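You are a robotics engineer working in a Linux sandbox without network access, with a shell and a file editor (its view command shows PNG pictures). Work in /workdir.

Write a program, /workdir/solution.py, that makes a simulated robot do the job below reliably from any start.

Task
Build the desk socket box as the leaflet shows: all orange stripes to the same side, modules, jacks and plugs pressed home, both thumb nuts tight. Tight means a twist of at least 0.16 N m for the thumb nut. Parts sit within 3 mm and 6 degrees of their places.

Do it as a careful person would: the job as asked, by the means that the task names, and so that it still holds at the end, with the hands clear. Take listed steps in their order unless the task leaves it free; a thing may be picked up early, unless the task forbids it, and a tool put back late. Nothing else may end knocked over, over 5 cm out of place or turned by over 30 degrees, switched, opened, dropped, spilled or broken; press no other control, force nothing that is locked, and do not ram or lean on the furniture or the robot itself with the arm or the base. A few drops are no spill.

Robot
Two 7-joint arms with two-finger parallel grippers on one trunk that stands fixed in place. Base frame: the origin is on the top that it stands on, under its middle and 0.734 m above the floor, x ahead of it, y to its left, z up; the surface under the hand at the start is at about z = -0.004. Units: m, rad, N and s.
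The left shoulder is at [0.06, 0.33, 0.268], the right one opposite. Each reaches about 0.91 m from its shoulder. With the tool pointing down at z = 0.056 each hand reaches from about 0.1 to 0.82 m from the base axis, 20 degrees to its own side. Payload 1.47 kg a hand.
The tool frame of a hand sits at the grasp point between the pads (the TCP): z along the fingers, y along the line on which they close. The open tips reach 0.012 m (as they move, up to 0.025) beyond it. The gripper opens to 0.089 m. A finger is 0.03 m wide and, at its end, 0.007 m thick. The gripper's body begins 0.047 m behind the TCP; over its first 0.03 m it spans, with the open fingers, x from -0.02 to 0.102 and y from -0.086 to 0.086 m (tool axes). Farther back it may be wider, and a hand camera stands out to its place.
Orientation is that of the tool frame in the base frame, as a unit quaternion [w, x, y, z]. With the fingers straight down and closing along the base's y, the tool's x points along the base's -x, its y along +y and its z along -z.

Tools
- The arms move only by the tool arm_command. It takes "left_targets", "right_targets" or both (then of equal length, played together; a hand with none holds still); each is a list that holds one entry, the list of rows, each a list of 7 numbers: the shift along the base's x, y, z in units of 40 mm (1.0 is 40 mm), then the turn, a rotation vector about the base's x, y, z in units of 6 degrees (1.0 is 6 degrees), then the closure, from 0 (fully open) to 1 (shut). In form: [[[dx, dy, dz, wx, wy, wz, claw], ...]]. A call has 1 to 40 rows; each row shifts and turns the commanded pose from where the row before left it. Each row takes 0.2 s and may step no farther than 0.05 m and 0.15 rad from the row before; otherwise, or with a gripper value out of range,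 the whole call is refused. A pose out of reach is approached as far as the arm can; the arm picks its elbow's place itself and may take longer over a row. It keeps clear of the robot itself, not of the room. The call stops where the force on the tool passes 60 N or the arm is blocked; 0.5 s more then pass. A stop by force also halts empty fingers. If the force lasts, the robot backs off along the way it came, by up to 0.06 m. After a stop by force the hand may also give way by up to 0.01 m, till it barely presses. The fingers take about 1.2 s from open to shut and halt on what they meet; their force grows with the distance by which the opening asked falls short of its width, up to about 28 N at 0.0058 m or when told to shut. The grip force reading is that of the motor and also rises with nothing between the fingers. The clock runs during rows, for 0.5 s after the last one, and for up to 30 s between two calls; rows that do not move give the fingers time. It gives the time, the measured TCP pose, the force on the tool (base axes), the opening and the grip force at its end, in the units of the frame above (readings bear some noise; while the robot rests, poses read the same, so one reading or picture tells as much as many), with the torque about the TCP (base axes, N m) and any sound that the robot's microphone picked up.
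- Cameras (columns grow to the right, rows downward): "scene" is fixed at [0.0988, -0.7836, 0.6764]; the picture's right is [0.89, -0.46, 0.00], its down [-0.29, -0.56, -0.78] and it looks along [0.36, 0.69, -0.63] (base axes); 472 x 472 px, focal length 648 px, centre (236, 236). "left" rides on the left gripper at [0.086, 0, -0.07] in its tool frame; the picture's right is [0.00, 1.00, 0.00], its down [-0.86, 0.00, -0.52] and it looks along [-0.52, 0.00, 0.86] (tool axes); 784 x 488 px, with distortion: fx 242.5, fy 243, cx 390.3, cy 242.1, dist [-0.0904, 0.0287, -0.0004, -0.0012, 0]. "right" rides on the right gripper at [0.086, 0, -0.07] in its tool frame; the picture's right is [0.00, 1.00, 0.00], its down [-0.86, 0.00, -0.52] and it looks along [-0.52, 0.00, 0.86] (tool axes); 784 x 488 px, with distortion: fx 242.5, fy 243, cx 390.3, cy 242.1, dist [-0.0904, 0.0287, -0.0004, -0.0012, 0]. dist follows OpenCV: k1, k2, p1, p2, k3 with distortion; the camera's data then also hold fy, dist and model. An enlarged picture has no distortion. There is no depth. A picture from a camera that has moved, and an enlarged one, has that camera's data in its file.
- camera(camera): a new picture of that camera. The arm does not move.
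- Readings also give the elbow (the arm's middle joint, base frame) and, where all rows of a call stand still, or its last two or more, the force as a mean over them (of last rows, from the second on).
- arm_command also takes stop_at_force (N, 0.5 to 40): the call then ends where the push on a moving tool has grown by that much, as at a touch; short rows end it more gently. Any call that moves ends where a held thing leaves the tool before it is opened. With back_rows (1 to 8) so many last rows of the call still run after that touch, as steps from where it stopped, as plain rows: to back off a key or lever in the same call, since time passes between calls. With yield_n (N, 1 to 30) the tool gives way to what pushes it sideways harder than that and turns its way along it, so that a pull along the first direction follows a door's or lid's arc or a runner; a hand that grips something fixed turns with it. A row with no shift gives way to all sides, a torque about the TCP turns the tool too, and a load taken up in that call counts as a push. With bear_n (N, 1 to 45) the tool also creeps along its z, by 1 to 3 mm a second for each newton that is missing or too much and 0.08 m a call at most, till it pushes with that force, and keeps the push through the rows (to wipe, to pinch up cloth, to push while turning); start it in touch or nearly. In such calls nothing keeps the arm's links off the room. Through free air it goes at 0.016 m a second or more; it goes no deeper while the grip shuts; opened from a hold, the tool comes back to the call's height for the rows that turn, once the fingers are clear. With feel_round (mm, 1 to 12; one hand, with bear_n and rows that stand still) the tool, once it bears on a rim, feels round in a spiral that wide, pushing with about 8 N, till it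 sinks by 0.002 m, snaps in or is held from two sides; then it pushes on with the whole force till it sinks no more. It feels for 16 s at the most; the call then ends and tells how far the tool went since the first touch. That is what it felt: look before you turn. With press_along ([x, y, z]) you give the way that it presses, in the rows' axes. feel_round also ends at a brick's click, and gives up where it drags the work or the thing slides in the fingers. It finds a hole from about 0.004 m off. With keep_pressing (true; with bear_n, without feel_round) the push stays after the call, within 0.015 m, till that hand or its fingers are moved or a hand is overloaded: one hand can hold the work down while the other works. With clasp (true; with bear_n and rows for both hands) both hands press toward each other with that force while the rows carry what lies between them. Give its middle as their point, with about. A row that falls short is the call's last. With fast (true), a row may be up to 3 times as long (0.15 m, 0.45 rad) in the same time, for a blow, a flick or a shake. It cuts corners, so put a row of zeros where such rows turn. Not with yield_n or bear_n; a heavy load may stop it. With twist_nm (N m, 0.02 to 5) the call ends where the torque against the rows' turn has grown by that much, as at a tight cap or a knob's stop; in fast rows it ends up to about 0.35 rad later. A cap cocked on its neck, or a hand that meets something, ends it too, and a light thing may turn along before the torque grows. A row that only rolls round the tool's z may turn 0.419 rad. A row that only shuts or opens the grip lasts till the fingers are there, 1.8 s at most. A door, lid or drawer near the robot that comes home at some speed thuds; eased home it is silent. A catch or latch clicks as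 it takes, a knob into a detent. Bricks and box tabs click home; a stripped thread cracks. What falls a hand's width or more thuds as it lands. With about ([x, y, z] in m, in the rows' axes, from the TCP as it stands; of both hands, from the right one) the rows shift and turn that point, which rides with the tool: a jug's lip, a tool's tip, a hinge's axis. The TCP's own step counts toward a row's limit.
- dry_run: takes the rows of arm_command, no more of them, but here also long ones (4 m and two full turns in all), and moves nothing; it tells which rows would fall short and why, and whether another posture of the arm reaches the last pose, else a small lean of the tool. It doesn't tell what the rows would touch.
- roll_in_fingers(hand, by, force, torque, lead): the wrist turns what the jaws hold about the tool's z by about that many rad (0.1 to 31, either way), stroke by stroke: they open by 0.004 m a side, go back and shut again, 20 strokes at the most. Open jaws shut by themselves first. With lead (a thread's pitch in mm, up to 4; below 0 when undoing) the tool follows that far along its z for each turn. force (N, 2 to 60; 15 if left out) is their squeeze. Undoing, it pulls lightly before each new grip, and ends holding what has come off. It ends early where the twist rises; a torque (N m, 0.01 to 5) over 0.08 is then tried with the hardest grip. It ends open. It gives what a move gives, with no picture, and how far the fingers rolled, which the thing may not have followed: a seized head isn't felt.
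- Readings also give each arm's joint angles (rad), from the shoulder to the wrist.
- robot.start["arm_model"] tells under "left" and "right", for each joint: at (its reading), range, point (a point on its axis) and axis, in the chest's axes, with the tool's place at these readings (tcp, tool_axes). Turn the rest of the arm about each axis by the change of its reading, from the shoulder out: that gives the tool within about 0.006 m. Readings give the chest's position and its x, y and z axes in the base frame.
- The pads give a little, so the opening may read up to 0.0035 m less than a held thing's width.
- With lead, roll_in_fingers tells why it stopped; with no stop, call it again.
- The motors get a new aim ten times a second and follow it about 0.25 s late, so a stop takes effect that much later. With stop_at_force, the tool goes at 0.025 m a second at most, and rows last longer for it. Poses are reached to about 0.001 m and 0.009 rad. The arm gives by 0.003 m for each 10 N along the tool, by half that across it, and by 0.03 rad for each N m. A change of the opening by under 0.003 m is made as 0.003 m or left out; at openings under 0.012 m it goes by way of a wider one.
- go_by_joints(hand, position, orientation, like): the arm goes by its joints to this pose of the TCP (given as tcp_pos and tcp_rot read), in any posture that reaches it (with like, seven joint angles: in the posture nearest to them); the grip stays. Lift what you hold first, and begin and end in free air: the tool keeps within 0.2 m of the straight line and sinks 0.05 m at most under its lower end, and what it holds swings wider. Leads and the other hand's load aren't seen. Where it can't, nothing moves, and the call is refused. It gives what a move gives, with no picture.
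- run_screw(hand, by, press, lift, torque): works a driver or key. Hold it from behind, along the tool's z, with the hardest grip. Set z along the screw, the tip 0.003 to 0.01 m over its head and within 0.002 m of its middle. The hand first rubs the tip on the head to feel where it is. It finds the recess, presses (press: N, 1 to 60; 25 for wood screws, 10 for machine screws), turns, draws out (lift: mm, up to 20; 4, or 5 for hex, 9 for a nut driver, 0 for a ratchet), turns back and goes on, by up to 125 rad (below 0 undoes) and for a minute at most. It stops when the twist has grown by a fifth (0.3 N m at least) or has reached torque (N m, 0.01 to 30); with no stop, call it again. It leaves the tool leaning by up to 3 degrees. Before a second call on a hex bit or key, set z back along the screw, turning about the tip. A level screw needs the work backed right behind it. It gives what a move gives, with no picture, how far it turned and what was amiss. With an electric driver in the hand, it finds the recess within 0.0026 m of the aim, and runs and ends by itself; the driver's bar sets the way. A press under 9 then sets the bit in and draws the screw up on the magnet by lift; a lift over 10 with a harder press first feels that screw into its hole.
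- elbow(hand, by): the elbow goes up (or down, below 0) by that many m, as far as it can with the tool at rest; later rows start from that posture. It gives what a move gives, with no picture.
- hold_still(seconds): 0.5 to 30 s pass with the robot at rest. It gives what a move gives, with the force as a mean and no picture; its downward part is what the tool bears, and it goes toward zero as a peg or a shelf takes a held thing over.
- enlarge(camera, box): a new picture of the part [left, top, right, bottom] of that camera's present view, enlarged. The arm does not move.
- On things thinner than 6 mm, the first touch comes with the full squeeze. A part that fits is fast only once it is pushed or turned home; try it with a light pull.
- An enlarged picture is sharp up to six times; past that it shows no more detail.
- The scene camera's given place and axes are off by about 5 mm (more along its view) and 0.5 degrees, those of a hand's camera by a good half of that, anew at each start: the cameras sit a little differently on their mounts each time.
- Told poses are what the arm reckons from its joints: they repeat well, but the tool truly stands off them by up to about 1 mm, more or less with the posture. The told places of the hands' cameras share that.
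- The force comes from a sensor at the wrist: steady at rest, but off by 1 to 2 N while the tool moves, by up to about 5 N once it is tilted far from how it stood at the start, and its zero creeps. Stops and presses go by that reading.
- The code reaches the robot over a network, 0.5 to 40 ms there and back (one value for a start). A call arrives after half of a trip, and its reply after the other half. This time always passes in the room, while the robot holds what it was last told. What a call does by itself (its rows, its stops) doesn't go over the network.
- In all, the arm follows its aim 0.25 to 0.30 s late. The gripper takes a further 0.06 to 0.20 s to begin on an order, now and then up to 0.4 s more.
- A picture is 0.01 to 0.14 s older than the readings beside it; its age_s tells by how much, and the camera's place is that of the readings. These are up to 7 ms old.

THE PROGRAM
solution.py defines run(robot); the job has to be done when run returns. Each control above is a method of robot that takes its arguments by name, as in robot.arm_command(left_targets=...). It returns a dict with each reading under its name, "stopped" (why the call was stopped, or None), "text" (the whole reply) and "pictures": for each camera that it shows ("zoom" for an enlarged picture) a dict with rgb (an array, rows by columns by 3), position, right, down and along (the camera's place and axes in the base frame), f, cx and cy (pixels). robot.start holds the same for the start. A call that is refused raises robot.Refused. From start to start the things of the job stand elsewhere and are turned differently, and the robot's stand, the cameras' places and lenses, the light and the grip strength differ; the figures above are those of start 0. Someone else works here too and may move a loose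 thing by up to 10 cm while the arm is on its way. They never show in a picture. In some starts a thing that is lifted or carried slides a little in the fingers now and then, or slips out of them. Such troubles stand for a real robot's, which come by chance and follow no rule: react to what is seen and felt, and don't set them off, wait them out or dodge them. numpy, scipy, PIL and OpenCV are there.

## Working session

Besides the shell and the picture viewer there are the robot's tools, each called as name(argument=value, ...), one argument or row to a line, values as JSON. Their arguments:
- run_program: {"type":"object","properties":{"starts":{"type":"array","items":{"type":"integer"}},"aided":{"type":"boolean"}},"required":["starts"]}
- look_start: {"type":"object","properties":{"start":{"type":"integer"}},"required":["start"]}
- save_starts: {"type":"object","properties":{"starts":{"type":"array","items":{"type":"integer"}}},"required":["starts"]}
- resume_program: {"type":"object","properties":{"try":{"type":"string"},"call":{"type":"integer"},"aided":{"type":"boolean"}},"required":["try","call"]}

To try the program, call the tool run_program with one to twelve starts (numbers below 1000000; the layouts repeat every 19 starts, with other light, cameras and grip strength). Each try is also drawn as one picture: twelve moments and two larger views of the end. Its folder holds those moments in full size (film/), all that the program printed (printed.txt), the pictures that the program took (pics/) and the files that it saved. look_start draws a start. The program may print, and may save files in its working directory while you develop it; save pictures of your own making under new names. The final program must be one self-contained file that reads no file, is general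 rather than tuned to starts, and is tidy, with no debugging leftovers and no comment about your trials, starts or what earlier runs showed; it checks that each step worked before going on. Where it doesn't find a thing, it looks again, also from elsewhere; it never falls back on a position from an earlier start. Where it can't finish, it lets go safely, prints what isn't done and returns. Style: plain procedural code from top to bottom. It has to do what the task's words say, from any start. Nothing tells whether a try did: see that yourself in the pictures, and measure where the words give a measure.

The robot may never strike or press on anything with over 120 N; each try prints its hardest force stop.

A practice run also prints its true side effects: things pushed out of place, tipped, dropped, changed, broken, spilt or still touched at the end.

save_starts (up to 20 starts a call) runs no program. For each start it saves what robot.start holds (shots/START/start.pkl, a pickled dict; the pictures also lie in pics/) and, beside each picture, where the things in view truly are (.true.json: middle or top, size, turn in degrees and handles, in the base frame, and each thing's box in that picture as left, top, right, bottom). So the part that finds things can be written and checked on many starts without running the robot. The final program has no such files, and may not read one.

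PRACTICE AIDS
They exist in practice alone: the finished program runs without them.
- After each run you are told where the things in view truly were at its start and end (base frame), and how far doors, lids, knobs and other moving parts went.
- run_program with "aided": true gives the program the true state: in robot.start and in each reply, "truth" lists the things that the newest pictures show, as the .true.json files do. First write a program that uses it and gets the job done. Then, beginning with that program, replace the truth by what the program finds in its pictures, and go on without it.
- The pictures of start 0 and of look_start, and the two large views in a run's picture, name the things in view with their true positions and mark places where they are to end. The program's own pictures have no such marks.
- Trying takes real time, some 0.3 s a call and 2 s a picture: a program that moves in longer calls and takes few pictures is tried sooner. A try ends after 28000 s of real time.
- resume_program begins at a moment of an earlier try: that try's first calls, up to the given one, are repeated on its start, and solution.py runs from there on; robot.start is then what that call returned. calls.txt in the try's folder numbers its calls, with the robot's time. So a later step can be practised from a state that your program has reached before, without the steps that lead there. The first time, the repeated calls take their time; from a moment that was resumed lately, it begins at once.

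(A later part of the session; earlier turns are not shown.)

```bash
cd /workdir && cat src/30* src/40* src/45*
```

```text
# ---------------------------------------------------------------- fitting a shape to a picture

def camera_pose(picture):
    return pose(nearest_turn(np.transpose([picture["right"], picture["down"], picture["along"]])), picture["position"])


def make_view(picture, camera):
    """An enlarged picture, balanced so that the grey desk top is neutral, with its camera."""
    rgb = np.asarray(picture["rgb"], np.float32)
    few = rgb[::6, ::6].reshape(-1, 3)
    tint = np.log((few + 4) / (few.mean(1, keepdims=True) + 4))
    plain = (np.abs(tint).max(1) < 0.2) & (few.mean(1) > 35) & (few.max(1) < 250)
    if plain.mean() > 0.1:
        rgb = rgb * np.exp(-np.median(tint[plain], 0)).astype(np.float32)
    levels = [cv2.GaussianBlur(rgb, (0, 0), 0.7)]
    for _ in range(3):
        levels.append(cv2.pyrDown(levels[-1]))
    return dict(levels=levels, camera=camera, f=float(picture["f"]), size=np.array(rgb.shape[1::-1]),
                centre=np.array([picture["cx"], picture["cy"]]) - 0.5, screens=[], frames=np.zeros((0, 2, 2)))


def project(view, points):
    c = apply(inverse(view["camera"]), points)
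    return c[..., :2] / np.maximum(c[..., 2:], 0.01) * view["f"] + view["centre"]


def onto_level(view, pixels, z):
    """Where the rays of these pixels meet the level plane at height z."""
    rays = np.concatenate([(pixels - view["centre"]) / view["f"], np.ones_like(pixels[..., :1])], -1)
    rays = rays @ view["camera"][:3, :3].T
    eye = view["camera"][:3, 3]
    return eye + rays * (z - eye[2]) / np.minimum(rays[..., 2:], -0.05)


def colours_at(view, pixels, level=0):
    at = (pixels / 2 ** level).astype(np.float32).reshape(len(pixels), -1, 2)
    found = cv2.remap(view["levels"][level], at, None, cv2.INTER_LINEAR, borderMode=cv2.BORDER_REPLICATE)
    return found.reshape(pixels.shape[:-1] + (3,))


def hidden(points, eye, t, boxes, grow):
    """Which points are hidden from the eye by the boxes of a shape at pose t."""
    back = inverse(t)
    start, towards = apply(back, points), apply(back, eye) - apply(back, points)
    length = np.linalg.norm(towards, axis=1, keepdims=True)
    rate = length / np.where(np.abs(towards) < 1e-9, 1e-9, towards)
    a = (boxes[None, :, 0] - grow - start[:, None]) * rate[:, None]
    b = (boxes[None, :, 1] + grow - start[:, None]) * rate[:, None]
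    enter, leave = np.minimum(a, b).max(2), np.maximum(a, b).min(2)
    return ((leave > np.maximum(enter, 2.5 * MM if grow < 0 else 0)) & (enter < length)).any(1)


def set_screens(view, screens):
    """Tells the view which boxes, each with its pose, may hide things, and notes where they are in the picture."""
    ends = np.array([apply(t, corners(box[0] - 3 * MM, box[1] + 3 * MM)) for t, box in screens])
    ahead = apply(inverse(view["camera"]), ends)[..., 2] > 0.01
    pixels = project(view, ends)
    view.update(screens=screens, frames=np.stack([pixels.min(1), pixels.max(1)], 1))
    view["frames"][~ahead.all(1)] = (0, 0), view["size"]
    view["frames"][~ahead.any(1)] = -np.inf


def unscreened(view, points, grow=0.5 * MM):
    """Which points lie in the picture with nothing known before them."""
    pixels, frames = project(view, points), view["frames"]
    good = ((pixels > 3) & (pixels < view["size"] - 4)).all(1)
    for i in np.nonzero(((frames[:, 0] < pixels.max(0)) & (frames[:, 1] > pixels.min(0))).all(1))[0]:
        near = good & ((pixels > frames[i, 0]) & (pixels < frames[i, 1])).all(1)
        if near.any():
            good[near] = ~hidden(points[near], view["camera"][:3, 3], view["screens"][i][0], view["screens"][i][1][None], grow)
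    return good


def visible_points(view, shape, t, points):
    return unscreened(view, points) & ~hidden(points, view["camera"][:3, 3], t, shape["boxes"], -0.4 * MM)


def edge_samples(view, shape, t, about, spacing):
    """Points on the visible edges, with their outward normals and their rates of motion along these."""
    e, eye, r = shape["edges"], view["camera"][:3, 3], t[:3, :3]
    count = np.maximum(1, np.round(np.linalg.norm(e["b"] - e["a"], axis=1) / spacing)).astype(int)
    k = np.repeat(np.arange(len(count)), count)
    s = (np.arange(len(k)) - np.repeat(np.cumsum(count) - count, count) + 0.5) / count[k]
    points = apply(t, e["a"][k] + (e["b"] - e["a"])[k] * s[:, None])
    along, n1, n2 = unit(e["b"] - e["a"])[k] @ r.T, e["n1"][k] @ r.T, e["n2"][k] @ r.T
    ray = unit(eye - points)
    f1, f2, printed = (n1 * ray).sum(1), (n2 * ray).sum(1), e["printed"][k]
    crease = (np.minimum(f1, f2) > 0) & ~printed
    side = unit(np.cross(ray, along))
    side *= np.where((side * np.where(printed[:, None], n2, n1 + n2)).sum(1) < 0, -1, 1)[:, None]
    bevel = e["bevel"][k, None]
    points = points + bevel * (np.where(crease[:, None], unit(n1 + n2), side) - n1 - n2)
    good = np.where(printed, f1 > 0.15, np.where(crease, np.minimum(f1, f2) > 0.2, np.maximum(f1, f2) > 0.05))
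    good &= (np.abs((ray * along).sum(1)) < 0.97) & visible_points(view, shape, t, points)
    points, along, side, crease, k, s = (v[good] for v in (points, along, side, crease, k, s))
    pixels = project(view, points)
    tangent = unit(project(view, points + 1e-4 * along) - pixels)
    normal = tangent[:, ::-1] * [-1, 1]
    rate = ((project(view, points + 1e-4 * side) - pixels) * normal).sum(1, keepdims=True) / 1e-4
    pull = side * np.abs(rate)
    return dict(pixels=pixels, tangent=tangent, normal=normal * np.sign(rate), scale=np.abs(rate[:, 0]),
                rates=np.hstack([pull, np.cross(points - about, pull)]), points=points, edge=k, at=s,
                contrast=e["contrast"][k] * ~crease[:, None], weight=e["weight"][k] * np.where(crease, 0.5, 1))


def edge_strength(view, samples, reach, step, spacing):
    """How much the picture looks like each edge, at steps along its normal; from 0 to 1."""
    level = int(np.clip(np.floor(np.log2(max(step, 1)) + 0.3), 0, 3))
    offsets = np.arange(-reach - 1, reach + 2) * step
    width = np.minimum(samples["scale"] * spacing * 0.3, 6 * step)[:, None, None]
    line = samples["pixels"][:, None] + offsets[None, :, None] * samples["normal"][:, None]
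    rgb = sum(colours_at(view, line + j * width * samples["tangent"][:, None], level) for j in (-1, 0, 1)) / 3
    light = cv2.blur(rgb.mean(2), (7, 1))[:, 1:-1, None] + 15
    slope = (rgb[:, :-2] - rgb[:, 2:]) / light
    signed, size = np.maximum((slope * samples["contrast"][:, None]).sum(2), 0), 0.7 * np.linalg.norm(slope, axis=2)
    strength = np.where(samples["contrast"].any(1)[:, None], np.sqrt(signed * np.maximum(signed, np.minimum(size, 4 * signed))), size)
    return strength / (strength + 0.15)


def search_pose(view, shape, t, about, span, spacing, tries):
    """The best of many poses within span (three shifts, three turns) of t, and its score."""
    samples = edge_samples(view, shape, t, about, spacing)
    if len(samples["pixels"]) < 6:
        return t, 0.0
    steps = SPREAD[:tries] * span
    moves = steps @ samples["rates"].T
    step = max(1.0, np.percentile(np.abs(moves[:50]), 80) / 5)
    reach = int(np.abs(moves).max() / step) + 2
    strength = edge_strength(view, samples, reach, step, spacing).astype(np.float32)
    strength = cv2.GaussianBlur(strength, (5, 1), 0.8) - 0.5 * cv2.blur(strength, (13, 1))
    found = strength[np.arange(len(strength)), np.rint(moves / step).astype(int) + reach]
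    scores = found @ samples["weight"] / samples["weight"].sum() - 0.01 * (SPREAD[:tries] ** 2).mean(1)
    best = int(np.argmax(scores))
    return nudged(t, steps[best], about), float(scores[best])


def edge_offsets(view, samples, gate, spacing):
    """How far, in pixels, the nearest fitting edge of the picture lies from each sample, and its strength."""
    gate = max(2.0, gate * np.median(samples["scale"]))
    reach = int(gate) + 2
    strength = edge_strength(view, samples, reach, 1.0, spacing)
    offsets = np.arange(1 - reach, reach)
    before, middle, after = strength[:, :-2], strength[:, 1:-1], strength[:, 2:]
    peaks = middle * ((middle >= before) & (middle > after)) * np.exp(-(offsets / gate) ** 2)
    i, j = np.arange(len(peaks)), peaks.argmax(1)
    a, b, c = (v[i, j] / (1.001 - v[i, j]) for v in (before, middle, after))
    return offsets[j] + np.clip(0.5 * (a - c) / np.minimum(a - 2 * b + c, -1e-6), -0.5, 0.5), middle[i, j] * (peaks[i, j] > 0)


def polish_pose(views, shapes, t, about, sigma, prior, spacing, gates):
    """Least squares on the edges in all views, held to the prior pose by sigma; also the share of edges met."""
    share = 0.0
    for gate in gates:
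        rates, offsets, weights, total = [], [], [], 0.0
        for view, shape in zip(views, shapes):
            samples = edge_samples(view, shape, t, apply(t, about), spacing)
            if len(samples["pixels"]) < 4:
                continue
            offset, strength = edge_offsets(view, samples, gate, spacing)
            noise = np.maximum(0.4 * gate * samples["scale"], 0.8)
            rates.append(samples["rates"] / noise[:, None])
            offsets.append(offset / noise)
            weights.append(samples["weight"] * np.clip((strength - 0.08) / 0.3, 0, 1))
            total += samples["weight"].sum()
        if not rates:
            return t, 0.0
        rates, offsets, weights = np.vstack(rates), np.concatenate(offsets), np.concatenate(weights)
        away = np.concatenate([apply(t, about) - apply(prior, about), turn_between(prior, t)])
        step = np.zeros(6)
        for _ in range(4):
            w = weights / (1 + (offsets - rates @ step) ** 2) ** 1.5
            step = np.linalg.solve(rates.T * w @ rates + np.diag(sigma ** -2.0), rates.T * w @ offsets - away / sigma ** 2)
        share = float(weights @ (np.abs(offsets - rates @ step) < 1.6) / total)
        t = nudged(t, step, apply(t, about))
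    return t, share


def fit_pose(view, shape, guess, span, sigma=None):
    """The pose of a shape within about span of the guess, and the share of its edges that were found."""
    span = np.asarray(span, float)
    sigma = np.maximum(span if sigma is None else np.asarray(sigma, float), 1e-5)
    t, about, spacing = guess, shape["middle"], shape["spacing"]
    pixel = np.linalg.norm(apply(t, about) - view["camera"][:3, 3]) / view["f"]
    while True:
        t, _ = search_pose(view, shape, t, apply(t, about), span, 1.5 * spacing, 2500)
        if span[:3].max() < max(1.6 * MM, 4 * pixel):
            break
        span = span * 0.4
    return polish_pose([view], [shape], t, about, sigma, guess, spacing, (0.7 * MM, 0.5 * MM, 0.35 * MM))


SPREAD = np.vstack([np.zeros(6), 2 * qmc.Halton(6, seed=0).random(4000) - 1])
# ---------------------------------------------------------------- the arms

WIDEST = 0.0888
SOLVED = [0, 1, 3, 4, 5, 6]  # the third joint is left as it is; at zero it keeps the elbow up


def new_arm(start, hand):
    model = start["arm_model"][hand]
    chest = pose(np.transpose(start["chest axes"]), start["chest position"])
    axis, point = unit(np.array(model["axis"]) @ chest[:3, :3].T), apply(chest, np.array(model["point"]))
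    twist = np.zeros((7, 4, 4))
    twist[:, :3, :3] = np.cross(np.eye(3), axis[:, None])
    twist[:, :3, 3] = np.cross(point, axis)
    bones = [(2, point[1], point[3], 0.085), (3, point[3], point[4], 0.075), (5, point[5], point[6], 0.055)]
    balls = [(link, a + (b - a) * s, radius) for link, a, b, radius in bones for s in np.linspace(0, 1, 6)]
    return Record(hand=hand, side=np.sign(point[0, 1]), at=np.array(model["at"]), range=np.array(model["range"]),
                  axis=axis, point=point, twist=twist, shoulder=point[1], balls=[np.array(v) for v in zip(*balls)],
                  model_tool=chest @ pose(nearest_turn(np.transpose(model["tool_axes"])), model["tcp"]),
                  opening=WIDEST, held=None, camera=None, mount=np.eye(4))


def joint_frames(arm, q):
    """How each link has moved from the model's posture, for a batch of joint angles."""
    angle = (q - arm.at)[..., None, None]
    frames = np.eye(4) + np.sin(angle) * arm.twist + (1 - np.cos(angle)) * (arm.twist @ arm.twist)
    for i in range(1, 7):
        frames[:, i] = frames[:, i - 1] @ frames[:, i]
    return frames


def tools_at(arm, q):
    return joint_frames(arm, q)[:, -1] @ arm.model_tool


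def joints_for(arm, targets, seed=None):
    """Joint angles for a batch of tool poses, and how far each stays from a limit; below zero is out of reach."""
    q = np.tile([0, 0.2, 0, 2.2, 0, 0.74, 0], (len(targets), 1))
    if seed is None:
        wrist = targets[:, :3, 3] - 0.25 * targets[:, :3, 2] - arm.shoulder
        q[:, 0] = np.arctan2(wrist[:, 1], wrist[:, 0]) * np.sign(arm.axis[0, 2])
        rest = tools_at(arm, q)[:, :3, :3].transpose(0, 2, 1) @ targets[:, :3, :3]
        roll = np.arctan2(rest[:, 1, 0] - rest[:, 0, 1], rest[:, 0, 0] + rest[:, 1, 1])
        q[:, 6] = roll * np.sign(arm.axis[6] @ arm.model_tool[:3, 2])
    else:
        q[:] = seed
    live, miss, agility = np.arange(len(q)), np.ones(len(q)), np.zeros(len(q))
    for left in range(15, -1, -1):
        frames = joint_frames(arm, q[live])
        tool = frames[:, -1] @ arm.model_tool
        axes = (frames[..., :3, :3] @ arm.axis[..., None])[..., 0]
        points = (frames[..., :3, :3] @ arm.point[..., None])[..., 0] + frames[..., :3, 3]
        rates = np.concatenate([np.cross(axes, tool[:, None, :3, 3] - points), 0.3 * axes], 2)[:, SOLVED]
        twist = 0.5 * np.cross(tool[:, :3, :3], targets[live, :3, :3], axis=1).sum(2)
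        error = np.hstack([targets[live, :3, 3] - tool[:, :3, 3], 0.3 * twist])
        size = np.linalg.norm(error, axis=1)
        normal = rates @ rates.transpose(0, 2, 1)
        q[np.ix_(live, SOLVED)] += np.linalg.solve(normal + (1e-4 + 0.1 * size)[:, None, None] * np.eye(6), rates @ error[..., None])[..., 0]
        done = (size < 0.2 * MM) | (size > 0.97 * miss[live]) & (left < 11) | (left == 0)
        miss[live], agility[live[done]] = size, np.sqrt(np.maximum(np.linalg.eigvalsh(normal[done])[:, 0], 0))
        live = live[~done]
        if not len(live):
            break
    if seed is None:
        q[:, 6] = wrap(q[:, 6])
    slack = np.minimum(q - arm.range[:, 0], arm.range[:, 1] - q).min(1)
    return q, np.where(miss < 1 * MM, np.minimum(slack, 12 * agility), -1.0)
# ---------------------------------------------------------------- keeping clear

def tip_of(opening):
    """How far the finger tips reach beyond the TCP."""
    return np.sqrt(0.055 ** 2 - (opening / 2 - 0.00895) ** 2) - 0.03004


def hand_balls(opening):
    """Middles and radii of balls that cover a hand, in its tool frame."""
    tip, half = tip_of(opening) / MM, opening / 2 / MM
    side = [(x, half + 3.5, tip - z, 3.5) for x in np.linspace(-12.5, 12.5, 7) for z in (3.5, 8)]
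    side += [(x, half + 6.5, tip - z, 6.5) for x in (-9.5, 0, 9.5) for z in (16.5, 24, 32, 40)]
    side += [(0, half + 12, tip - 47, 13), (0, half + 26, tip - 61, 15), (0, half / 2 + 30.5, tip / 2 - 76, 15)]
    side += [(2, 28, -71, 24), (0, 17, -105, 36), (-38, 10, -95, 20)]
    middle = [(2, 0, -71, 24), (88, 0, -78, 21), (66, 0, -95, 13), (46, 0, -108, 14), (0, 0, -140, 42), (0, 0, -175, 43)]
    balls = np.vstack([side, np.multiply(side, (1, -1, 1, 1)), middle]) * MM
    return balls[:, :3], balls[:, 3]


def hand_screens(opening):
    """Boxes of the fingers and the gripper's body, which hide things from its camera."""
    tip, half = tip_of(opening), opening / 2
    side = np.array([[(-0.016, half, tip - 0.012), (0.016, half + 0.007, tip)],
                     [(-0.016, half, tip - 0.045), (0.016, half + 0.013, tip - 0.010)],
                     [(-0.016, half + 0.003, tip - 0.080), (0.016, half + 0.040, tip - 0.040)]])
    return np.vstack([side, np.sort(side * (1, -1, 1), 1), [[(-0.025, -0.055, -0.09), (0.027, 0.055, -0.046)]]])


def link_balls(arm, q):
    link, middle, radius = arm.balls
    frames = joint_frames(arm, q)[:, link]
    return np.einsum("nbij,bj->nbi", frames[..., :3, :3], middle) + frames[..., :3, 3], radius


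def box_at(place, half):
    return np.array([np.subtract(place, half), np.add(place, half)])


def fixtures():
    """The robot's own mast and the feet of its arms: pose, box and the margin round it."""
    mast = pose(turn(-Y * 0.24), (0, 0, 0.1))
    feet = [(np.eye(4), box_at((0.052, y, -0.01), (0.087, 0.065, 0.01)), 1 * MM) for y in (-0.33, 0.33)]
    return feet + [(np.eye(4), box_at((0, 0, 0), (0.005, 0.005, 0.02)), 0.052), (mast, box_at((0, 0, 0.4), (0, 0, 0.4)), 0.035),
                   (np.eye(4), box_at((-0.02, 0, 0.088), (0.1, 0.027, 0.014)), 7 * MM)]


def solids(cell, *ignore):
    """What stands on the desk, as pose, box and the margin round it."""
    found = fixtures() + [(np.eye(4), box_at(arm.shoulder * (1, 1, 0.5), (0, 0, 0.135)), 0.063) for arm in cell.arms]
    for thing in cell.things:
        if thing.pose is not None and thing not in ignore:
            found += [(thing.pose, box, 0.5 * MM if thing.seated else thing.margin) for box in thing.shape["boxes"]]
    return found


def obstacles(cell, *ignore):
    """Everything that the hands have to keep off: the solids, the desk, the leaflet's prop and the wall behind it."""
    found = solids(cell, *ignore) + [(np.eye(4), box_at((0, 0, cell.desk - 1), (2, 2, 1)), 0.8 * MM)]
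    found += [(np.eye(4), box_at(arm.shoulder, (0, 0, 0.1)), 0.095) for arm in cell.arms]
    leaflets = [cell.leaflet.pose]
    if cell.leaflet.pose is None:
        leaflets = [pose(turn(Z * (yaw - np.pi / 2))) @ pose(turn(-X * LEAFLET_LEAN), (0, 0.46, 0)) for yaw in (-0.25, 0.25)]
    for t in leaflets:
        found.append((t, box_at((0, 0.07, 0.15), (0.2 + 0.2 * (t is not cell.leaflet.pose), 0.06, 0.14)), 7 * MM))
        found.append((t @ pose(turn(X * LEAFLET_LEAN)), box_at((0, 1.19, 0), (2, 1, 2)), 0.0))
    return found


def arm_solids(arm, q):
    links, radii = link_balls(arm, q[None])
    hand = [(apply(tools_at(arm, q[None])[0], np.array([0.02, 0, z])), 0.11) for z in (-0.05, -0.15)]
    return [(np.eye(4), box_at(middle, 0), radius + 0.03) for middle, radius in [*zip(links[0], radii), *hand]]


def other_of(cell, arm):
    return cell.arms[cell.arms[0] is arm]


def parking_spots(arm):
    return np.array([pose(turn(Z * yaw) @ DOWN, (0.22, 0.63 * arm.side, 0.3)) for yaw in np.arange(0, 360, 30) * DEG])


def parked_solids(arm):
    return arm_solids(arm, joints_for(arm, parking_spots(arm)[:1])[0][0])


def gaps(tools, middles, radii, boxes, most=0.02):
    """For a body of balls at each of a batch of poses, the least gap to the boxes, up to the most that matters."""
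    balls = (tools[:, :3].transpose(1, 0, 2).reshape(-1, 4) @ np.vstack([middles.T, np.ones(len(middles))])).astype(np.float32)
    return ball_gaps(balls.reshape(3, len(tools), len(middles)), np.broadcast_to(radii, len(middles)).astype(np.float32), boxes, most)


def ball_gaps(balls, radii, boxes, most):
    least = np.full(balls.shape[1], most)
    lo, hi = (balls - radii).min(2), (balls + radii).max(2)
    for t, box, margin in boxes:
        middle, half = apply(t, (box[0] + box[1]) / 2)[:, None], (box[1] - box[0])[:, None] / 2
        extent = np.abs(t[:3, :3]) @ half + margin + most
        near = ((lo < middle + extent) & (hi > middle - extent)).all(0)
        if near.any():
            local = t[:3, :3].T.astype(np.float32) @ (balls[:, near].reshape(3, -1) - middle.astype(np.float32))
            out = np.abs(local) - half.astype(np.float32)
            gap = np.sqrt((np.maximum(out, 0) ** 2).sum(0)) + np.minimum(out.max(0), 0)
            least[near] = np.minimum(least[near], (gap.reshape(-1, len(radii)) - radii).min(1) - margin)
    return least


def room_at(points, boxes, most=0.02):
    return ball_gaps(points.T[..., None], np.zeros(1), boxes, most)


def spread_over(poses, points):
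    return points @ poses[:, :3, :3].transpose(0, 2, 1) + poses[:, None, :3, 3]


def hand_gaps(tools, opening, boxes, most=0.02):
    middles, radii = hand_balls(opening)
    return np.minimum(*[gaps(tools, middles[part], radii[part], boxes, most) for part in (radii < 0.01, radii > 0.01)])


def arm_gaps(arm, q, boxes):
    """The gaps of the forearm and the wrist; the upper arm can't meet anything."""
    middles, radii = link_balls(arm, q)
    return ball_gaps(middles[:, 8:].transpose(2, 0, 1), radii[8:], boxes, 0.05)


def hull_points(shape):
    return np.vstack([corners(*box) for box in shape["boxes"]])


def load_gaps(tools, shape, in_hand, boxes):
    hull = np.vstack([list(itertools.product(*np.linspace(*box, 3).T)) for box in shape["boxes"]])
    return gaps(tools, apply(in_hand, hull), 0, boxes)
```

```bash
cd /workdir && cat src/50* src/55*
```

```text
# ---------------------------------------------------------------- moving

DOWN = np.diag([-1.0, 1.0, -1.0])
BERTH = 0.016  # how far a travelling arm keeps off things
CLUTTER = 0.055  # how high a thing may stand that has been moved unseen


class Setback(Exception):
    """A step didn't go as planned."""


def note(cell, reply):
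    """Takes over the readings of a reply, and what was heard."""
    for arm in cell.arms:
        read = {key[len(arm.hand) + 1:]: np.array(value) for key, value in reply.items() if key.startswith(arm.hand + "_")}
        arm.tool = pose(Rotation.from_quat(np.roll(read["tcp_rot"], -1)).as_matrix(), read["tcp_pos"])
        arm.q, arm.force, arm.moment, arm.width = read["joint angles"], read["force"], read["moment"], float(read["gripper_width"])
    cell.heard += "".join(line for line in reply["text"].splitlines() if line.startswith("heard"))
    log(reply)  # dev
    for arm in cell.arms:
        if arm.held and arm.width < arm.grip_width - 6 * MM:
            part, arm.held = arm.held, None
            part.last_seen = arm.tool[:3, 3] * (1, 1, 0)
            raise Setback("the %s slipped out of the fingers" % part.name)
    return reply


def rows_through(start, poses, opening, stride, swing=0.145):
    """Rows for straight lines through the poses, in steps of at most a stride and a swing."""
    rows = []
    for a, b in zip([start, *poses], poses):
        shift, spin = b[:3, 3] - a[:3, 3], turn_between(a, b)
        count = int(max(np.linalg.norm(shift) / stride, np.linalg.norm(spin) / swing)) + 1
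        rows += [[*(shift / count / 0.04), *(spin / count / (6 * DEG)), claw_for(opening)]] * count
    return [[float(v) for v in row] for row in rows]


def claw_for(opening):
    return float(np.clip(1 - opening / WIDEST, 0, 1))


def command(cell, arm, rows, **options):
    for first in range(0, len(rows), 40):
        reply = note(cell, cell.robot.arm_command(**{arm.hand + "_targets": [rows[first:first + 40]]}, **options))
        if reply["stopped"]:
            break
    return reply


def stay(cell, arm, count, **options):
    return command(cell, arm, [[0.0] * 6 + [claw_for(arm.opening)]] * count, **options)


def nudge(cell, arm, shift, stride, **options):
    """Shifts the commanded pose, wherever a load has pushed the tool."""
    return command(cell, arm, rows_through(pose(), [pose(place=shift)], arm.opening, stride), **options)


def set_opening(cell, arm, opening):
    if abs(opening - arm.opening) > 1e-4:
        arm.opening = opening
        stay(cell, arm, 1)


def glide(cell, arm, *poses, stride=0.045, **options):
    return command(cell, arm, rows_through(arm.tool, poses, arm.opening, stride), **options)


def off_by(a, b):
    """A distance between two poses, in which a radian counts as ten centimetres."""
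    return np.linalg.norm(a[:3, 3] - b[:3, 3]) + 0.1 * np.linalg.norm(turn_between(a, b))


def line(a, b, count):
    """Poses on the straight way from a to b."""
    spin = turn_between(a, b)
    return np.array([pose(turn(spin * s) @ a[:3, :3], a[:3, 3] * (1 - s) + b[:3, 3] * s) for s in np.linspace(0, 1, count)])


def room_on(arm, tools, q, boxes, opening):
    """The least gap of the arm, the hand and its load at each of some poses."""
    gap = np.minimum(np.min([hand_gaps(tools, w, boxes) for w in {arm.width, opening}], 0), arm_gaps(arm, q, boxes))
    return np.minimum(gap, load_gaps(tools, arm.held.shape, arm.in_hand, boxes)) if arm.held else gap


def keeps_clear(arm, tools, q, boxes, opening):
    """Whether the arm and its load stay off everything on a way; near its ends, as far off as they are there."""
    gap = room_on(arm, tools, q, boxes, opening)
    gone = 0.1 * np.cumsum([0] + [off_by(a, b) for a, b in zip(tools, tools[1:])])
    return (gap >= np.minimum(BERTH, np.minimum(gap[0] + gone, gap[-1] + gone[-1] - gone) - 2 * MM)).all()


def swings_clear(arm, a, b, boxes, opening):
    """Whether the joints can turn evenly from one posture to another, with the tool near the straight line."""
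    q = np.linspace(a, b, int(np.abs(b - a).max() / 0.04) + 2)
    tools = tools_at(arm, q)
    stray = tools[:, :3, 3] - np.linspace(tools[0, :3, 3], tools[-1, :3, 3], len(q))
    return np.linalg.norm(stray, axis=1).max() < 0.17 and stray[:, 2].min() > -0.04 and keeps_clear(arm, tools, q, boxes, opening)


def lifts(arm, t, q, boxes, opening):
    """Poses straight over t that the arm gets to from there, and their joint angles."""
    tools = np.array([shifted(t, Z * height) for height in np.arange(0, 0.34, 0.015)])
    joints, slack = joints_for(arm, tools, q)
    gap = room_on(arm, tools, joints, boxes, opening)
    good = np.logical_and.accumulate((slack > min(0.03, max(slack[0] - 0.01, -0.5))) & (gap > min(0, gap[0] - 2 * MM)))
    return tools[good], joints[good]


def way(cell, arm, target, q, boxes, opening, floor):
    """The quickest clear way to the target: straight up, across by the joints from stop to stop, straight down."""
    places = [arm.shoulder * (1, 1, 0) + turn(Z * -arm.side * bearing) @ (radius, 0, height)
              for bearing in np.arange(-1.2, 1.6, 0.45) for radius in (0.33, 0.45) for height in (0.2, 0.37)]
    vias = joints_for(arm, np.array([pose(DOWN, place) for place in places]))[0]
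    vias[:, 6] = (arm.q[6] + q[6]) / 2
    ups, downs = lifts(arm, arm.tool, arm.q, boxes, opening), lifts(arm, target, q, boxes, opening)
    stops, joints = (np.concatenate(lists) for lists in zip(ups, (tools_at(arm, vias), vias), downs))
    good = room_on(arm, stops, joints, [floor], opening) > BERTH - 4 * MM
    good[len(ups[0]):][:len(vias)] = room_on(arm, tools_at(arm, vias), vias, boxes, opening) > BERTH
    times = np.zeros((len(stops) + 2,) * 2)
    times[:-2, :-2] = (1 + np.abs(joints[:, None] - joints).max(2) + 0.2 * cell.dice.random(len(stops))) * good * good[:, None]
    times[-2, :len(ups[0])] = 0.01 + 5 * (ups[0][:, 2, 3] - arm.tool[2, 3])
    times[len(stops) - len(downs[0]):-2, -1] = 0.01 + 5 * (downs[0][:, 2, 3] - target[2, 3])
    checked = set()
    for _ in range(400):
        before, path = dijkstra(times, indices=len(stops), return_predecessors=True)[1], [len(stops) + 1]
        while path[0] >= 0:
            path.insert(0, before[path[0]])
        path = path[2:-1]
        if not path:
            break
        for a, b in zip(path, path[1:]):
            if (a, b) not in checked and not swings_clear(arm, joints[a], joints[b], boxes + [floor], opening):
                times[np.ix_(*[np.nonzero(np.linalg.norm(stops[:, :3, 3] - stops[i, :3, 3], axis=1) < 0.02)[0] for i in (a, b)])] = 0
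                break
            checked.add((a, b))
        else:
            return stops[path], joints[path]
    raise Setback("found no clear way for the %s arm" % arm.hand)


def by_joints(cell, arm, target, q):
    """Goes to a posture by the joints; where the robot refuses that, by rows along the same way."""
    quaternion = np.roll(Rotation.from_matrix(target[:3, :3]).as_quat(), 1)
    try:
        return note(cell, cell.robot.go_by_joints(hand=arm.hand, position=target[:3, 3].tolist(), orientation=quaternion.tolist(), like=q.tolist()))
    except cell.robot.Refused:
        log("refused", arm.hand, "from", arm.tool[:3, 3], arm.q, "to", target[:3, 3], q)  # dev
        return glide(cell, arm, *tools_at(arm, np.linspace(arm.q, q, 10)[1:-1]), target)


def arrived(arm, reply, target):
    if reply["stopped"] or off_by(arm.tool, target) > 6 * MM:
        raise Setback("the %s arm didn't arrive: %s" % (arm.hand, reply["stopped"]))


def travel(cell, arm, target, opening=None):
    """Takes the tool to a pose in free air, and then sets the opening of empty fingers."""
    q, slack = joints_for(arm, target[None])
    if slack[0] < 0:
        raise Setback("a pose is out of the %s arm's reach" % arm.hand)
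    opening = arm.opening if opening is None else opening
    width, other = arm.width if arm.held else opening, other_of(cell, arm)
    boxes, floor = obstacles(cell) + arm_solids(other, other.q), (np.eye(4), box_at((0, 0, cell.desk - 1), (2, 2, 1)), CLUTTER)
    far = bool(np.linalg.norm(arm.tool[:2, 3] - target[:2, 3]) > 0.03)
    straight = line(arm.tool, target, 16), np.linspace(arm.q, q[0], 16)
    if np.abs(q[0] - arm.q).max() > 0.5 or far and room_on(arm, *straight, [floor], width).min() < 0 or not keeps_clear(arm, *straight, boxes, width):
        stops, joints = way(cell, arm, target, q[0], boxes, width, floor)
        if stops[0][2, 3] > arm.tool[2, 3] + 4 * MM:
            arrived(arm, glide(cell, arm, stops[0]), stops[0])
        for stop, angles in zip(stops[1:], joints[1:]):
            arrived(arm, by_joints(cell, arm, stop, angles), stop)
        log("travel", arm.hand, len(stops), "level", stops[-1][2, 3], "planned", joints[-1], "off", np.abs(arm.q - joints[-1]).max())  # dev
    if off_by(arm.tool, target) > 1 * MM or opening != arm.opening:
        arm.opening = opening
        arrived(arm, glide(cell, arm, target), target)


# ---------------------------------------------------------------- the hand cameras

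def enlarged(cell, arm, box):
    picture = cell.robot.enlarge(camera=arm.hand, box=[int(round(v)) for v in box])["pictures"]["zoom"]
    tool = camera_pose(picture) @ inverse(arm.told_camera)
    view = make_view(picture, tool @ arm.camera)
    view.update(arm=arm, tool=tool, width=arm.width)
    keep(cell, arm, picture, view)  # dev
    return view


def view_of(cell, arm, points):
    """An enlarged picture that shows these points, as far as the camera sees them."""
    lens = arm.lens
    seen = apply(inverse(arm.tool @ arm.camera), points)
    seen[:, 2] = np.maximum(seen[:, 2], 0.5 * np.linalg.norm(seen[:, :2], axis=1))
    matrix = np.array([[lens["f"], 0, lens["cx"]], [0, lens["fy"], lens["cy"]], [0, 0, 1]], float)
    pixels = cv2.projectPoints(seen, np.zeros(3), np.zeros(3), matrix, np.array(lens["dist"], float))[0][:, 0]
    size = np.array(lens["rgb"].shape[1::-1])
    lo, hi = np.clip([pixels.min(0), pixels.max(0)], 0, size)
    half = size / 2 * np.clip(((hi - lo) / size).max(), 1 / 6, 0.75)
    middle = np.clip((lo + hi) / 2, half, size - half)
    return enlarged(cell, arm, [*(middle - half), *(middle + half)])


def finger_shape(opening):
    """The edges of the finger tips that a hand's own camera sees."""
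    tip, dark, edges = tip_of(opening) / MM, contrast("black", "desk"), []
    for s in (-1, 1):
        y = s * opening / 2 / MM
        edges += [edge((-11, y - 0.1 * s, tip - 1.2), (11, y - 0.1 * s, tip - 1.2), -s * Y, Z, dark, 0, True),
                  edge((-14.1, y - 0.1 * s, tip - 4), (-14.1, y - 0.1 * s, tip - 34), -s * Y, -X, dark, 0, True),
                  edge((16, y + 7 * s, tip - 5), (16, y + 7 * s, tip - 18), X, s * Y, dark, 0, True),
                  edge((15.1, y + 2.6 * s, tip - 1), (15.1, y + 6.2 * s, tip - 1), X, Z, dark, 0, True, 3)]
    return dict(edges=edge_table(edges), boxes=np.zeros((0, 2, 3)), spacing=2 * MM)


def calibrate(cell, arm):
    """Finds how the camera truly sits on the hand, from pictures of the fingers; the share of their edges found."""
    views, shapes = [], []
    for opening in (0.027, 0.058, 0.085):
        set_opening(cell, arm, opening)
        shapes.append(finger_shape(arm.width))
        tips = box_at((0, 0, tip_of(arm.width) - 0.017), (0.022, arm.width / 2 + 0.013, 0.023))
        views.append(view_of(cell, arm, apply(arm.tool, corners(*tips))))
        views[-1]["camera"] = arm.told_camera
    t, origin = np.eye(4), np.zeros(3)
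    for span in ((5, 5, 5, 0, 0, 0), (2, 2, 2, 10, 10, 10)):
        t, _ = search_pose(views[1], shapes[1], t, origin, np.array(span) * MM, 2 * MM, 4000)
    t, share = polish_pose(views, shapes, t, origin, np.array([4, 4, 4, 8, 8, 8]) * MM, np.eye(4), 2 * MM, np.array([1, 0.7, 0.5, 0.3, 0.2]) * MM)
    arm.camera = inverse(t) @ arm.told_camera
    log("calibrated", arm.hand, t[:3, 3] / MM, turn_between(np.eye(4), t) / DEG, share)  # dev
    return share


def new_cell(robot):
    start = robot.start
    cell = Record(robot=robot, arms=[new_arm(start, hand) for hand in ("left", "right")], desk=-0.004, heard="", dice=np.random.default_rng(0),
                  housing=new_thing("housing", 0.3 * MM), leaflet=new_thing("leaflet", 7 * MM), stand=new_thing("stand", 2 * MM))
    cell.parts = [new_thing(name, 2.5 * MM) for step in STEPS for name, _ in step]
    cell.things = [cell.housing, cell.leaflet, cell.stand, *cell.parts]
    note(cell, start)
    for arm in cell.arms:
        arm.lens = start["pictures"][arm.hand]
        arm.camera = arm.told_camera = inverse(arm.tool) @ camera_pose(arm.lens)
    return cell


def strain(slack, gap):
    """What it costs to come near a joint's limit or an obstacle; without end beyond them."""
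    cost = 3 * np.clip(1 - slack / 0.45, 0, None) ** 2 + 3 * np.clip(1 - gap / (8 * MM), 0, None) ** 2
    return np.where((slack > 0.06) & (gap > 0), cost, np.inf)


def effort(arm, q):
    return 0.15 * np.abs(q - arm.q).max(-1)


def vantages(cell, middle, distance, arms):
    """Arms and tool poses for a look at a point from above, the best first."""
    yaws, slants = np.arange(0, 360, 20) * DEG, np.array([(0, 13), (0, 30), (-25, 25), (-40, 30)]) * DEG
    axes = np.array([turn(Z * yaw) @ DOWN @ turn(Y * lean) for yaw in yaws for lean, _ in slants])
    lean, off = np.tile(slants, (len(yaws), 1)).T
    eyes = middle - distance * (np.cos(off)[:, None] * axes[:, :, 2] - np.sin(off)[:, None] * axes[:, :, 0])
    found = []
    for arm in arms:
        boxes = obstacles(cell) + parked_solids(other_of(cell, arm))
        tools = np.array([pose(r, eye - r @ arm.camera[:3, 3]) for r, eye in zip(axes, eyes)])
        q, slack = joints_for(arm, tools)
        gap = np.minimum(hand_gaps(tools, arm.width, boxes, 0.05), arm_gaps(arm, q, boxes)) - 0.03
        cost = strain(slack, gap) + effort(arm, q) + off - lean
        found += [(c, arm, tool) for c, tool in zip(cost, tools) if np.isfinite(c)]
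    return [(arm, tool) for _, arm, tool in sorted(found, key=lambda f: f[0])]


def park(cell, arm):
    """Takes an arm out of the other's way."""
    spots = parking_spots(arm)
    if np.linalg.norm(arm.tool[:3, 3] - spots[0, :3, 3]) > 0.02:
        q, slack = joints_for(arm, spots)
        travel(cell, arm, spots[np.argmin(strain(slack, 1) + effort(arm, q))])


def reach(cell, arm, target, opening=None):
    park(cell, other_of(cell, arm))
    travel(cell, arm, target, opening)


def go_and_look(cell, middle, distance):
    """Takes a camera over a point, by chance in one of the better ways, and gives its arm."""
    choices = vantages(cell, middle, distance, [arm for arm in cell.arms if not arm.held])[:6]
    for i in np.argsort(np.arange(len(choices)) + 6 * cell.dice.random(len(choices)))[:3]:
        try:
            reach(cell, *choices[i])
            return choices[i][0]
        except Setback as setback:
            log(setback)  # dev
            continue
    raise Setback("found no place to look from")
```

```bash
cd /workdir && cat src/60*
```

```text
# ---------------------------------------------------------------- finding things in a picture

HUES = dict(red=(359, 16), orange=(22, 11), wood=(35, 13), yellow=(44, 14), brass=(42, 15), green=(115, 50), blue=(222, 24), purple=(272, 26))
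WORK_AREA = np.array([(-0.04, -0.82), (0.76, 0.82)])
SURE = 0.5  # the least rating of a true sighting
RESTING = np.array([10 * MM, 10 * MM, 0.7 * MM, 0.7 * DEG, 0.7 * DEG, 20 * DEG])  # how free a pose on the desk is


def ramp(value, zero, one):
    return np.clip((value - zero) / (one - zero), 0, 1)


def screen_off(cell, view, *ignore):
    """Tells the view what may hide things in it."""
    arm = view["arm"]
    screens = [(view["tool"], box) for box in hand_screens(view["width"])]
    screens += [(t, box + np.array([[-1], [1]]) * 0.8 * margin * (margin > 0.02)) for t, box, margin in solids(cell, *ignore)]
    if arm.held and arm.held not in ignore:
        screens += [(view["tool"] @ arm.in_hand, box) for box in arm.held.shape["boxes"]]
    set_screens(view, screens)


def open_desk(cell, view):
    """At a quarter of the picture's size: where it shows nothing that is known."""
    rows, columns = view["levels"][2].shape[:2]
    points = onto_level(view, 4.0 * np.stack(np.meshgrid(np.arange(columns), np.arange(rows)), -1).reshape(-1, 2), cell.desk)
    inside = ((points[:, :2] > WORK_AREA[0]) & (points[:, :2] < WORK_AREA[1])).all(1)
    return (inside & unscreened(view, points, 2 * MM)).reshape(rows, columns)


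def judge_paints(cell, view, *ignore):
    """Adds to the view, for each paint, how much each pixel looks like it, and what but the ignored may hide things."""
    screen_off(cell, view)
    small = view["levels"][2]
    plain = open_desk(cell, view) & (small.min(2) > 0.8 * small.max(2))
    hue, tint, light = cv2.split(cv2.cvtColor(view["levels"][0] / 255, cv2.COLOR_RGB2HSV))
    light = light * 255 / np.median(small.max(2)[plain] if plain.sum() > 300 else small.max(2))
    like = {paint: np.exp(-(((hue - at + 180) % 360 - 180) / width) ** 2) * ramp(tint, 0.15, 0.33) for paint, (at, width) in HUES.items()}
    like["desk"] = like["steel"] = dull = ramp(tint, 0.36, 0.2)
    like["hole"] = ramp(light, 0.85, 0.55)
    like["black"] = like["hole"] * ramp(tint * light, 0.25, 0.15)
    like["white"] = dull * ramp(light, 0.95, 1.35)
    like["grey"] = dull * ramp(light, 0.35, 0.6) * ramp(light, 1.7, 1.35)
    view["like"] = np.array([like[paint] for paint in PAINT], np.float32)
    screen_off(cell, view, *ignore)


def likeness(view, paints, pixels):
    column, row = (np.minimum(np.maximum(pixels[..., i] + 0.5, 0), view["size"][i] - 1).astype(int) for i in (0, 1))
    return view["like"][paints, row, column]


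def facing(view, points, normals):
    """How much of each bit of surface the camera sees; faces in the light count most."""
    return np.maximum((unit(view["camera"][:3, 3] - points) * normals).sum(-1), 0) * (0.6 + 0.4 * normals[..., 2])


def in_sight(view, shape, t):
    """The share of a shape's near side that is in the picture and unhidden, and how well its paints agree there."""
    skin = shape["skin"]
    points = apply(t, skin["points"])
    weight = skin["areas"] * facing(view, points, skin["normals"] @ t[:3, :3].T)
    weight *= ~hidden(points, view["camera"][:3, 3], t, shape["boxes"], -0.4 * MM)
    seen = weight * visible_points(view, shape, t, points)
    if not seen.any():
        return 0.0, 0.0
    area = np.bincount(skin["paints"], seen)
    agreed = np.bincount(skin["paints"], seen * likeness(view, skin["paints"], project(view, points)))
    return seen.sum() / weight.sum(), (agreed / np.sqrt(area + 1e-12)).sum() / np.sqrt(area).sum()


def rated_fit(view, shape, guess, span, sigma=RESTING):
    """A shape's fitted pose and its rating from 0 to 1, by edges and paints."""
    t, share = fit_pose(view, shape, guess, span, sigma)
    sight, agreement = in_sight(view, shape, t)
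    return share * agreement * min(1, sight / 0.7), t


def long_guesses(view, paint, z, reach, side):
    """Poses of a long thing whose edge at y = side, from -reach to reach, borders a patch of this paint; with that patch."""
    mask = cv2.morphologyEx((view["like"][list(PAINT).index(paint)] > 0.5).astype(np.uint8), cv2.MORPH_CLOSE, np.ones((5, 5)))
    for contour in cv2.findContours(mask, cv2.RETR_EXTERNAL, cv2.CHAIN_APPROX_SIMPLE)[0]:
        ring = onto_level(view, cv2.approxPolyDP(contour, 3, True)[:, 0].astype(float), z)
        for a, b in zip(ring, np.roll(ring, -1, 0)):
            if 0.08 < np.linalg.norm(b - a) < 2.2 * reach:
                along = unit(b - a)
                axes = np.column_stack([along, np.cross(Z, along), Z])
                for end, s in ((a, -1), (b, 1)):
                    if unscreened(view, end + s * 0.015 * along[None])[0]:
                        yield pose(axes, end - axes @ (s * reach, side, 0)), contour


def covered(view, shape, t, contour):
    """The share of a patch of the picture that a shape would cover."""
    patch = cv2.drawContours(np.zeros(view["size"][::-1], np.uint8), [contour], 0, 1, -1)
    pixels = np.argwhere(patch)[::1 + int(patch.sum()) // 500, ::-1].astype(float)
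    return hidden(onto_level(view, pixels, t[2, 3] - 0.01), view["camera"][:3, 3], t, shape["boxes"], 3 * MM).mean()


def find_long(cell, view, thing):
    """Looks for the housing, the stand or the leaflet."""
    paint, height, reach, side, lean = dict(housing=("orange", DECK * MM, 0.145, -0.029, 0), stand=("wood", 0.027, 0.095, -0.025, 0),
                                            leaflet=("white", 0.002, 0.212, 0, LEAFLET_LEAN))[thing.name]
    screen_off(cell, view, thing)
    lift = 1 * MM if cell.housing.pose is not None else 12 * MM
    span, sigma = (10 * MM, 10 * MM, lift, 0, 0, 2.5 * DEG), (0.02, 0.02, lift, 0.003, 0.003, 0.1)
    best = 0.0, None
    for guess, contour in long_guesses(view, paint, cell.desk + height, reach, side):
        guess = shifted(guess, -Z * height) @ pose(turn(-X * lean))
        if in_sight(view, thing.shape, guess)[1] > 0.4 and (not lean or guess[0, 1] > 0.5 and guess[0, 3] > 0.3):
            t, share = fit_pose(view, thing.shape, guess, span, sigma)
            sight, agreement = in_sight(view, thing.shape, t)
            rating = share * agreement * min(1, sight / (0.15 if lean else 0.4)) * covered(view, thing.shape, t, contour)
            best = max(best, (rating, t), key=lambda found: found[0])
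    log("  long", thing.name, best[0])  # dev
    if best[0] > max(0.4, thing.rating):
        thing.rating, thing.pose = best


def spots_of(cell, view, free, paint):
    """Places on the desk where the unexplained part of the picture shows a blob of this paint."""
    like = cv2.resize(view["like"][list(PAINT).index(paint)], free.shape[::-1], interpolation=cv2.INTER_AREA) * free
    middle = onto_level(view, view["size"][None] / 2, cell.desk)
    scale = view["f"] / 4 / apply(inverse(view["camera"]), middle)[0, 2]
    if paint in ("black", "white"):
        like -= cv2.morphologyEx(like, cv2.MORPH_OPEN, np.ones((2 * int(scale * 0.04) + 1,) * 2))
    blurred = cv2.GaussianBlur(like, (0, 0), scale * dict(black=7, white=7, orange=2).get(paint, 4) * MM)
    size = 2 * int(scale * 0.012) + 3
    rows, columns = np.nonzero((blurred == cv2.dilate(blurred, np.ones((size, size)))) & (blurred > 0.4))
    order = np.argsort(-blurred[rows, columns])[:12]
    return 4.0 * np.column_stack([columns, rows])[order]


def rough_poses(cell, view, shape, rests, pixel):
    """The few resting poses near a pixel in which a shape's paints fit the picture best."""
    skin, found = shape["sketch"], []
    spins = np.array([pose(turn(Z * yaw)) for yaw in np.arange(0, 360, 15) * DEG])
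    span = 0.55 * (shape["hi"] - shape["lo"]).max()
    steps = grid((-span, -span, 0), (span, span, 0), span / 5.5)
    for rest in rests:
        height = apply(rest, shape["middle"])[2]
        spot = onto_level(view, pixel[None], cell.desk + height)[0]
        poses = spins @ rest
        poses[:, :3, 3] = spot - poses[:, :3, :3] @ shape["middle"]
        points = spread_over(poses, skin["points"])
        weight = skin["areas"] * facing(view, points, np.einsum("nij,bj->nbi", poses[:, :3, :3], skin["normals"]))
        used = weight.any(0)
        moves = project(view, spot + steps) - project(view, spot)
        like = likeness(view, skin["paints"][used], project(view, points[:, used])[:, None] + moves[None, :, None])
        scores = np.einsum("nsb,nb->ns", like - 0.5, weight[:, used])
        best, step = scores.max(1), scores.argmax(1)
        peaks = (best >= np.roll(best, 1)) & (best > np.roll(best, -1)) | (best == best.max())
        found += [(best[n], shifted(poses[n], steps[step[n]])) for n in np.nonzero(peaks & (best > 0.15 * weight.sum(1)))[0]]
    found.sort(key=lambda guess: -guess[0])
    return [t for score, t in found if score > 0.8 * found[0][0]][:4]


def centre_of(thing):
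    return apply(thing.pose, thing.shape["middle"])


def best_turned(view, names, t, span):
    """The best rated of these kinds of part, at pose t or a quarter turn or more from it: rating, name and pose."""
    found = []
    for name, quarters in itertools.product(names, range(4)):
        guess = nudged(t, np.array([0, 0, 0, 0, 0, quarters * np.pi / 2]), apply(t, SHAPES[name]["middle"]))
        rating, fitted = rated_fit(view, SHAPES[name], guess, span)
        found.append((rating, name, fitted))
    return max(found, key=lambda guess: guess[0])


def identify(cell, view, pixel, paint):
    """What lies on the desk at a pixel of this paint: rating, name and pose."""
    best, taken = (0.0, None, None), solids(cell) + obstacles(cell)[-2:] * (cell.leaflet.pose is not None)
    names = [name for name, kind in KINDS.items() if paint in kind.paints]
    for usual in (True, False):
        for name in names:
            shape = SHAPES[name]
            rests = [t for t in shape["rests"] if (abs(t[2, :3] @ KINDS[name].lies) > 0.9 and t[2, 2] > -0.9) == usual]
            for guess in rough_poses(cell, view, shape, rests, pixel):
                if load_gaps(np.eye(4)[None], shape, guess, taken)[0] > -8 * MM:
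                    rating, t = rated_fit(view, shape, guess, (5 * MM, 5 * MM, 0, 0, 0, 10 * DEG))
                    rating *= (1 if usual else 0.85) * (load_gaps(np.eye(4)[None], shape, t, taken)[0] > -5 * MM)
                    best = max(best, (rating, name, t), key=lambda guess: guess[0])
        if best[0] > SURE + 0.1:
            break
    if best[0] > SURE - 0.15:
        best = max(best, best_turned(view, best[1:2], best[2], (3 * MM, 3 * MM, 0, 0, 0, 4 * DEG)), key=lambda guess: guess[0])
    return best


def lose(part):
    part.last_seen, part.pose, part.rating = centre_of(part), None, 0.0


def find_parts(cell, view):
    """Checks the loose parts that should be in the view, puts a name to whatever else lies there, and gives those seen."""
    loose, seen = [part for part in cell.parts if not part.seated and part is not view["arm"].held], []
    doubtful = []
    for part in loose:
        guesses = [part.pose] if part.pose is not None else []
        if part.name == "stick light" and not guesses and cell.stand.pose is not None:
            guesses = [cell.stand.pose @ pose(place=(x, 0, 0.015)) for x in (-0.07, 0.07)]
        for guess in guesses:
            screen_off(cell, view, part)
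            if in_sight(view, part.shape, guess)[0] > 0.7:
                rating, t = rated_fit(view, part.shape, guess, (5 * MM, 5 * MM, 0, 0, 0, 8 * DEG))
                log("  check", part.name, rating)  # dev
                if rating > SURE:
                    part.pose, part.rating = t, rating
                    seen.append(part)
                elif len(guesses) == 1:
                    doubtful += [(part, guess)] * bool(rating > 0.6 * SURE)
                    lose(part)
    for paint in ("blue", "white", "red", "green", "purple", "yellow", "orange", "black"):
        screen_off(cell, view)
        for pixel in spots_of(cell, view, open_desk(cell, view), paint):
            screen_off(cell, view)
            waiting = [part for part in loose if paint in KINDS[part.name].paints and part not in seen]
            if waiting and unscreened(view, onto_level(view, pixel[None], cell.desk + 3 * MM))[0]:
                rating, name, t = identify(cell, view, pixel, paint)
                log("  blob", paint, pixel, name, rating)  # dev
                part = min((part for part in waiting if part.name == name), key=lambda part: part.rating, default=None)
                if part and rating > np.clip(part.rating, SURE, 0.7):
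                    part.pose, part.rating = t, rating
                    seen.append(part)
    for part, guess in doubtful:
        if part.pose is None and load_gaps(np.eye(4)[None], part.shape, guess, solids(cell, cell.stand))[0] > -5 * MM:
            part.pose = guess
    return seen


def take_in(cell, view):
    """Learns what it can from a picture of the desk, and gives the loose parts that it shows."""
    judge_paints(cell, view)
    for thing in (cell.housing, cell.leaflet, cell.stand):
        if thing.rating < 0.6:
            find_long(cell, view, thing)
            if thing is cell.housing and thing.pose is not None:
                cell.desk = thing.pose[2, 3]
    return find_parts(cell, view) if cell.housing.rating == 1 else []


def search(cell, wanted, looks):
    """Looks over the desk, where they most likely are, till the wanted things are found."""
    spots = grid((0.04, -0.75, 0), (0.72, 0.75, 0), 0.03) + Z * (cell.desk + 0.015)
    usual = np.exp(-(((spots[:, :2] - (0.34, -0.05)) / (0.3, 0.55)) ** 2).sum(1))
    apart = np.linalg.norm(spots[:, None] - spots, axis=2)
    unseen = np.ones(len(spots))
    for _ in range(looks):
        missing = [thing for thing in wanted if thing.pose is None]
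        if not missing:
            return
        chance = usual + sum(20 * np.exp(-((spots - thing.last_seen) ** 2).sum(1) / 0.1 ** 2) for thing in missing if thing.last_seen is not None)
        chance *= room_at(spots, obstacles(cell, *cell.parts)) > 0.01
        best = np.argmax(np.exp(-(apart / 0.15) ** 4) @ (chance * unseen))
        unseen[apart[best] < 0.15] *= 0.5
        log("search", [thing.name for thing in missing], spots[best])  # dev
        try:
            arm = go_and_look(cell, spots[best], 0.36)
        except Setback:
            continue
        view = view_of(cell, arm, spots[apart[best] < 0.2])
        take_in(cell, view)
        screen_off(cell, view, *cell.parts)
        for step in corners((-0.02, -0.02, 0), (0.02, 0.02, 0))[::2]:
            unseen[unscreened(view, spots + step)] *= 0.55


def seated_parts(cell):
    return [part for part in cell.parts if part.seated]


def move_housing(cell, t):
    cell.housing.pose = level(t)
    for part in seated_parts(cell):
        part.pose = cell.housing.pose @ part.seat


def assembly(cell):
    """The shape of the housing with all that sits in it."""
    shapes = [(cell.housing.shape, np.eye(4))] + [(part.shape, part.seat) for part in seated_parts(cell)]
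    tables = [dict(shape["edges"], **{end: apply(t, shape["edges"][end]) for end in ("a", "b")},
                   **{side: shape["edges"][side] @ t[:3, :3].T for side in ("n1", "n2")}) for shape, t in shapes]
    boxes = np.vstack([np.sort(apply(t, shape["boxes"]), 1) for shape, t in shapes])
    return dict(cell.housing.shape, boxes=boxes, spacing=5 * MM, edges={key: np.concatenate([table[key] for table in tables]) for key in tables[0]})


def measure_housing(cell):
    """Fixes the housing's pose, and with it the desk's height, once two pictures of all of it agree."""
    housing, before = cell.housing, None
    span, sigma = (8 * MM, 8 * MM, 3 * MM, 0, 0, 2 * DEG), (0.02, 0.02, 0.01, 0.003, 0.003, 0.1)
    for _ in range(4):
        arm = go_and_look(cell, apply(housing.pose, Z * 0.04), 0.3)
        view = view_of(cell, arm, apply(housing.pose, hull_points(housing.shape) * (1.3, 1, 1)))
        screen_off(cell, view, housing, *seated_parts(cell))
        shape = assembly(cell)
        t, share = max((fit_pose(view, shape, housing.pose @ pose(place=X * 0.012 * i), span, sigma) for i in range(-10, 11)), key=lambda fit: fit[1])
        log("housing", t[:3, 3] / MM, turn_between(np.eye(4), t) / DEG, share)  # dev
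        if share > 0.6 and before is not None and off_by(t, before) < 4 * MM:
            move_housing(cell, line(t, before, 3)[1])
            cell.desk, housing.rating = housing.pose[2, 3], 1.0
            return take_in(cell, view)
        if share > 0.5:
            before = t
            move_housing(cell, t)
    lose(housing)
    raise Setback("the housing isn't where it seemed to be")
```

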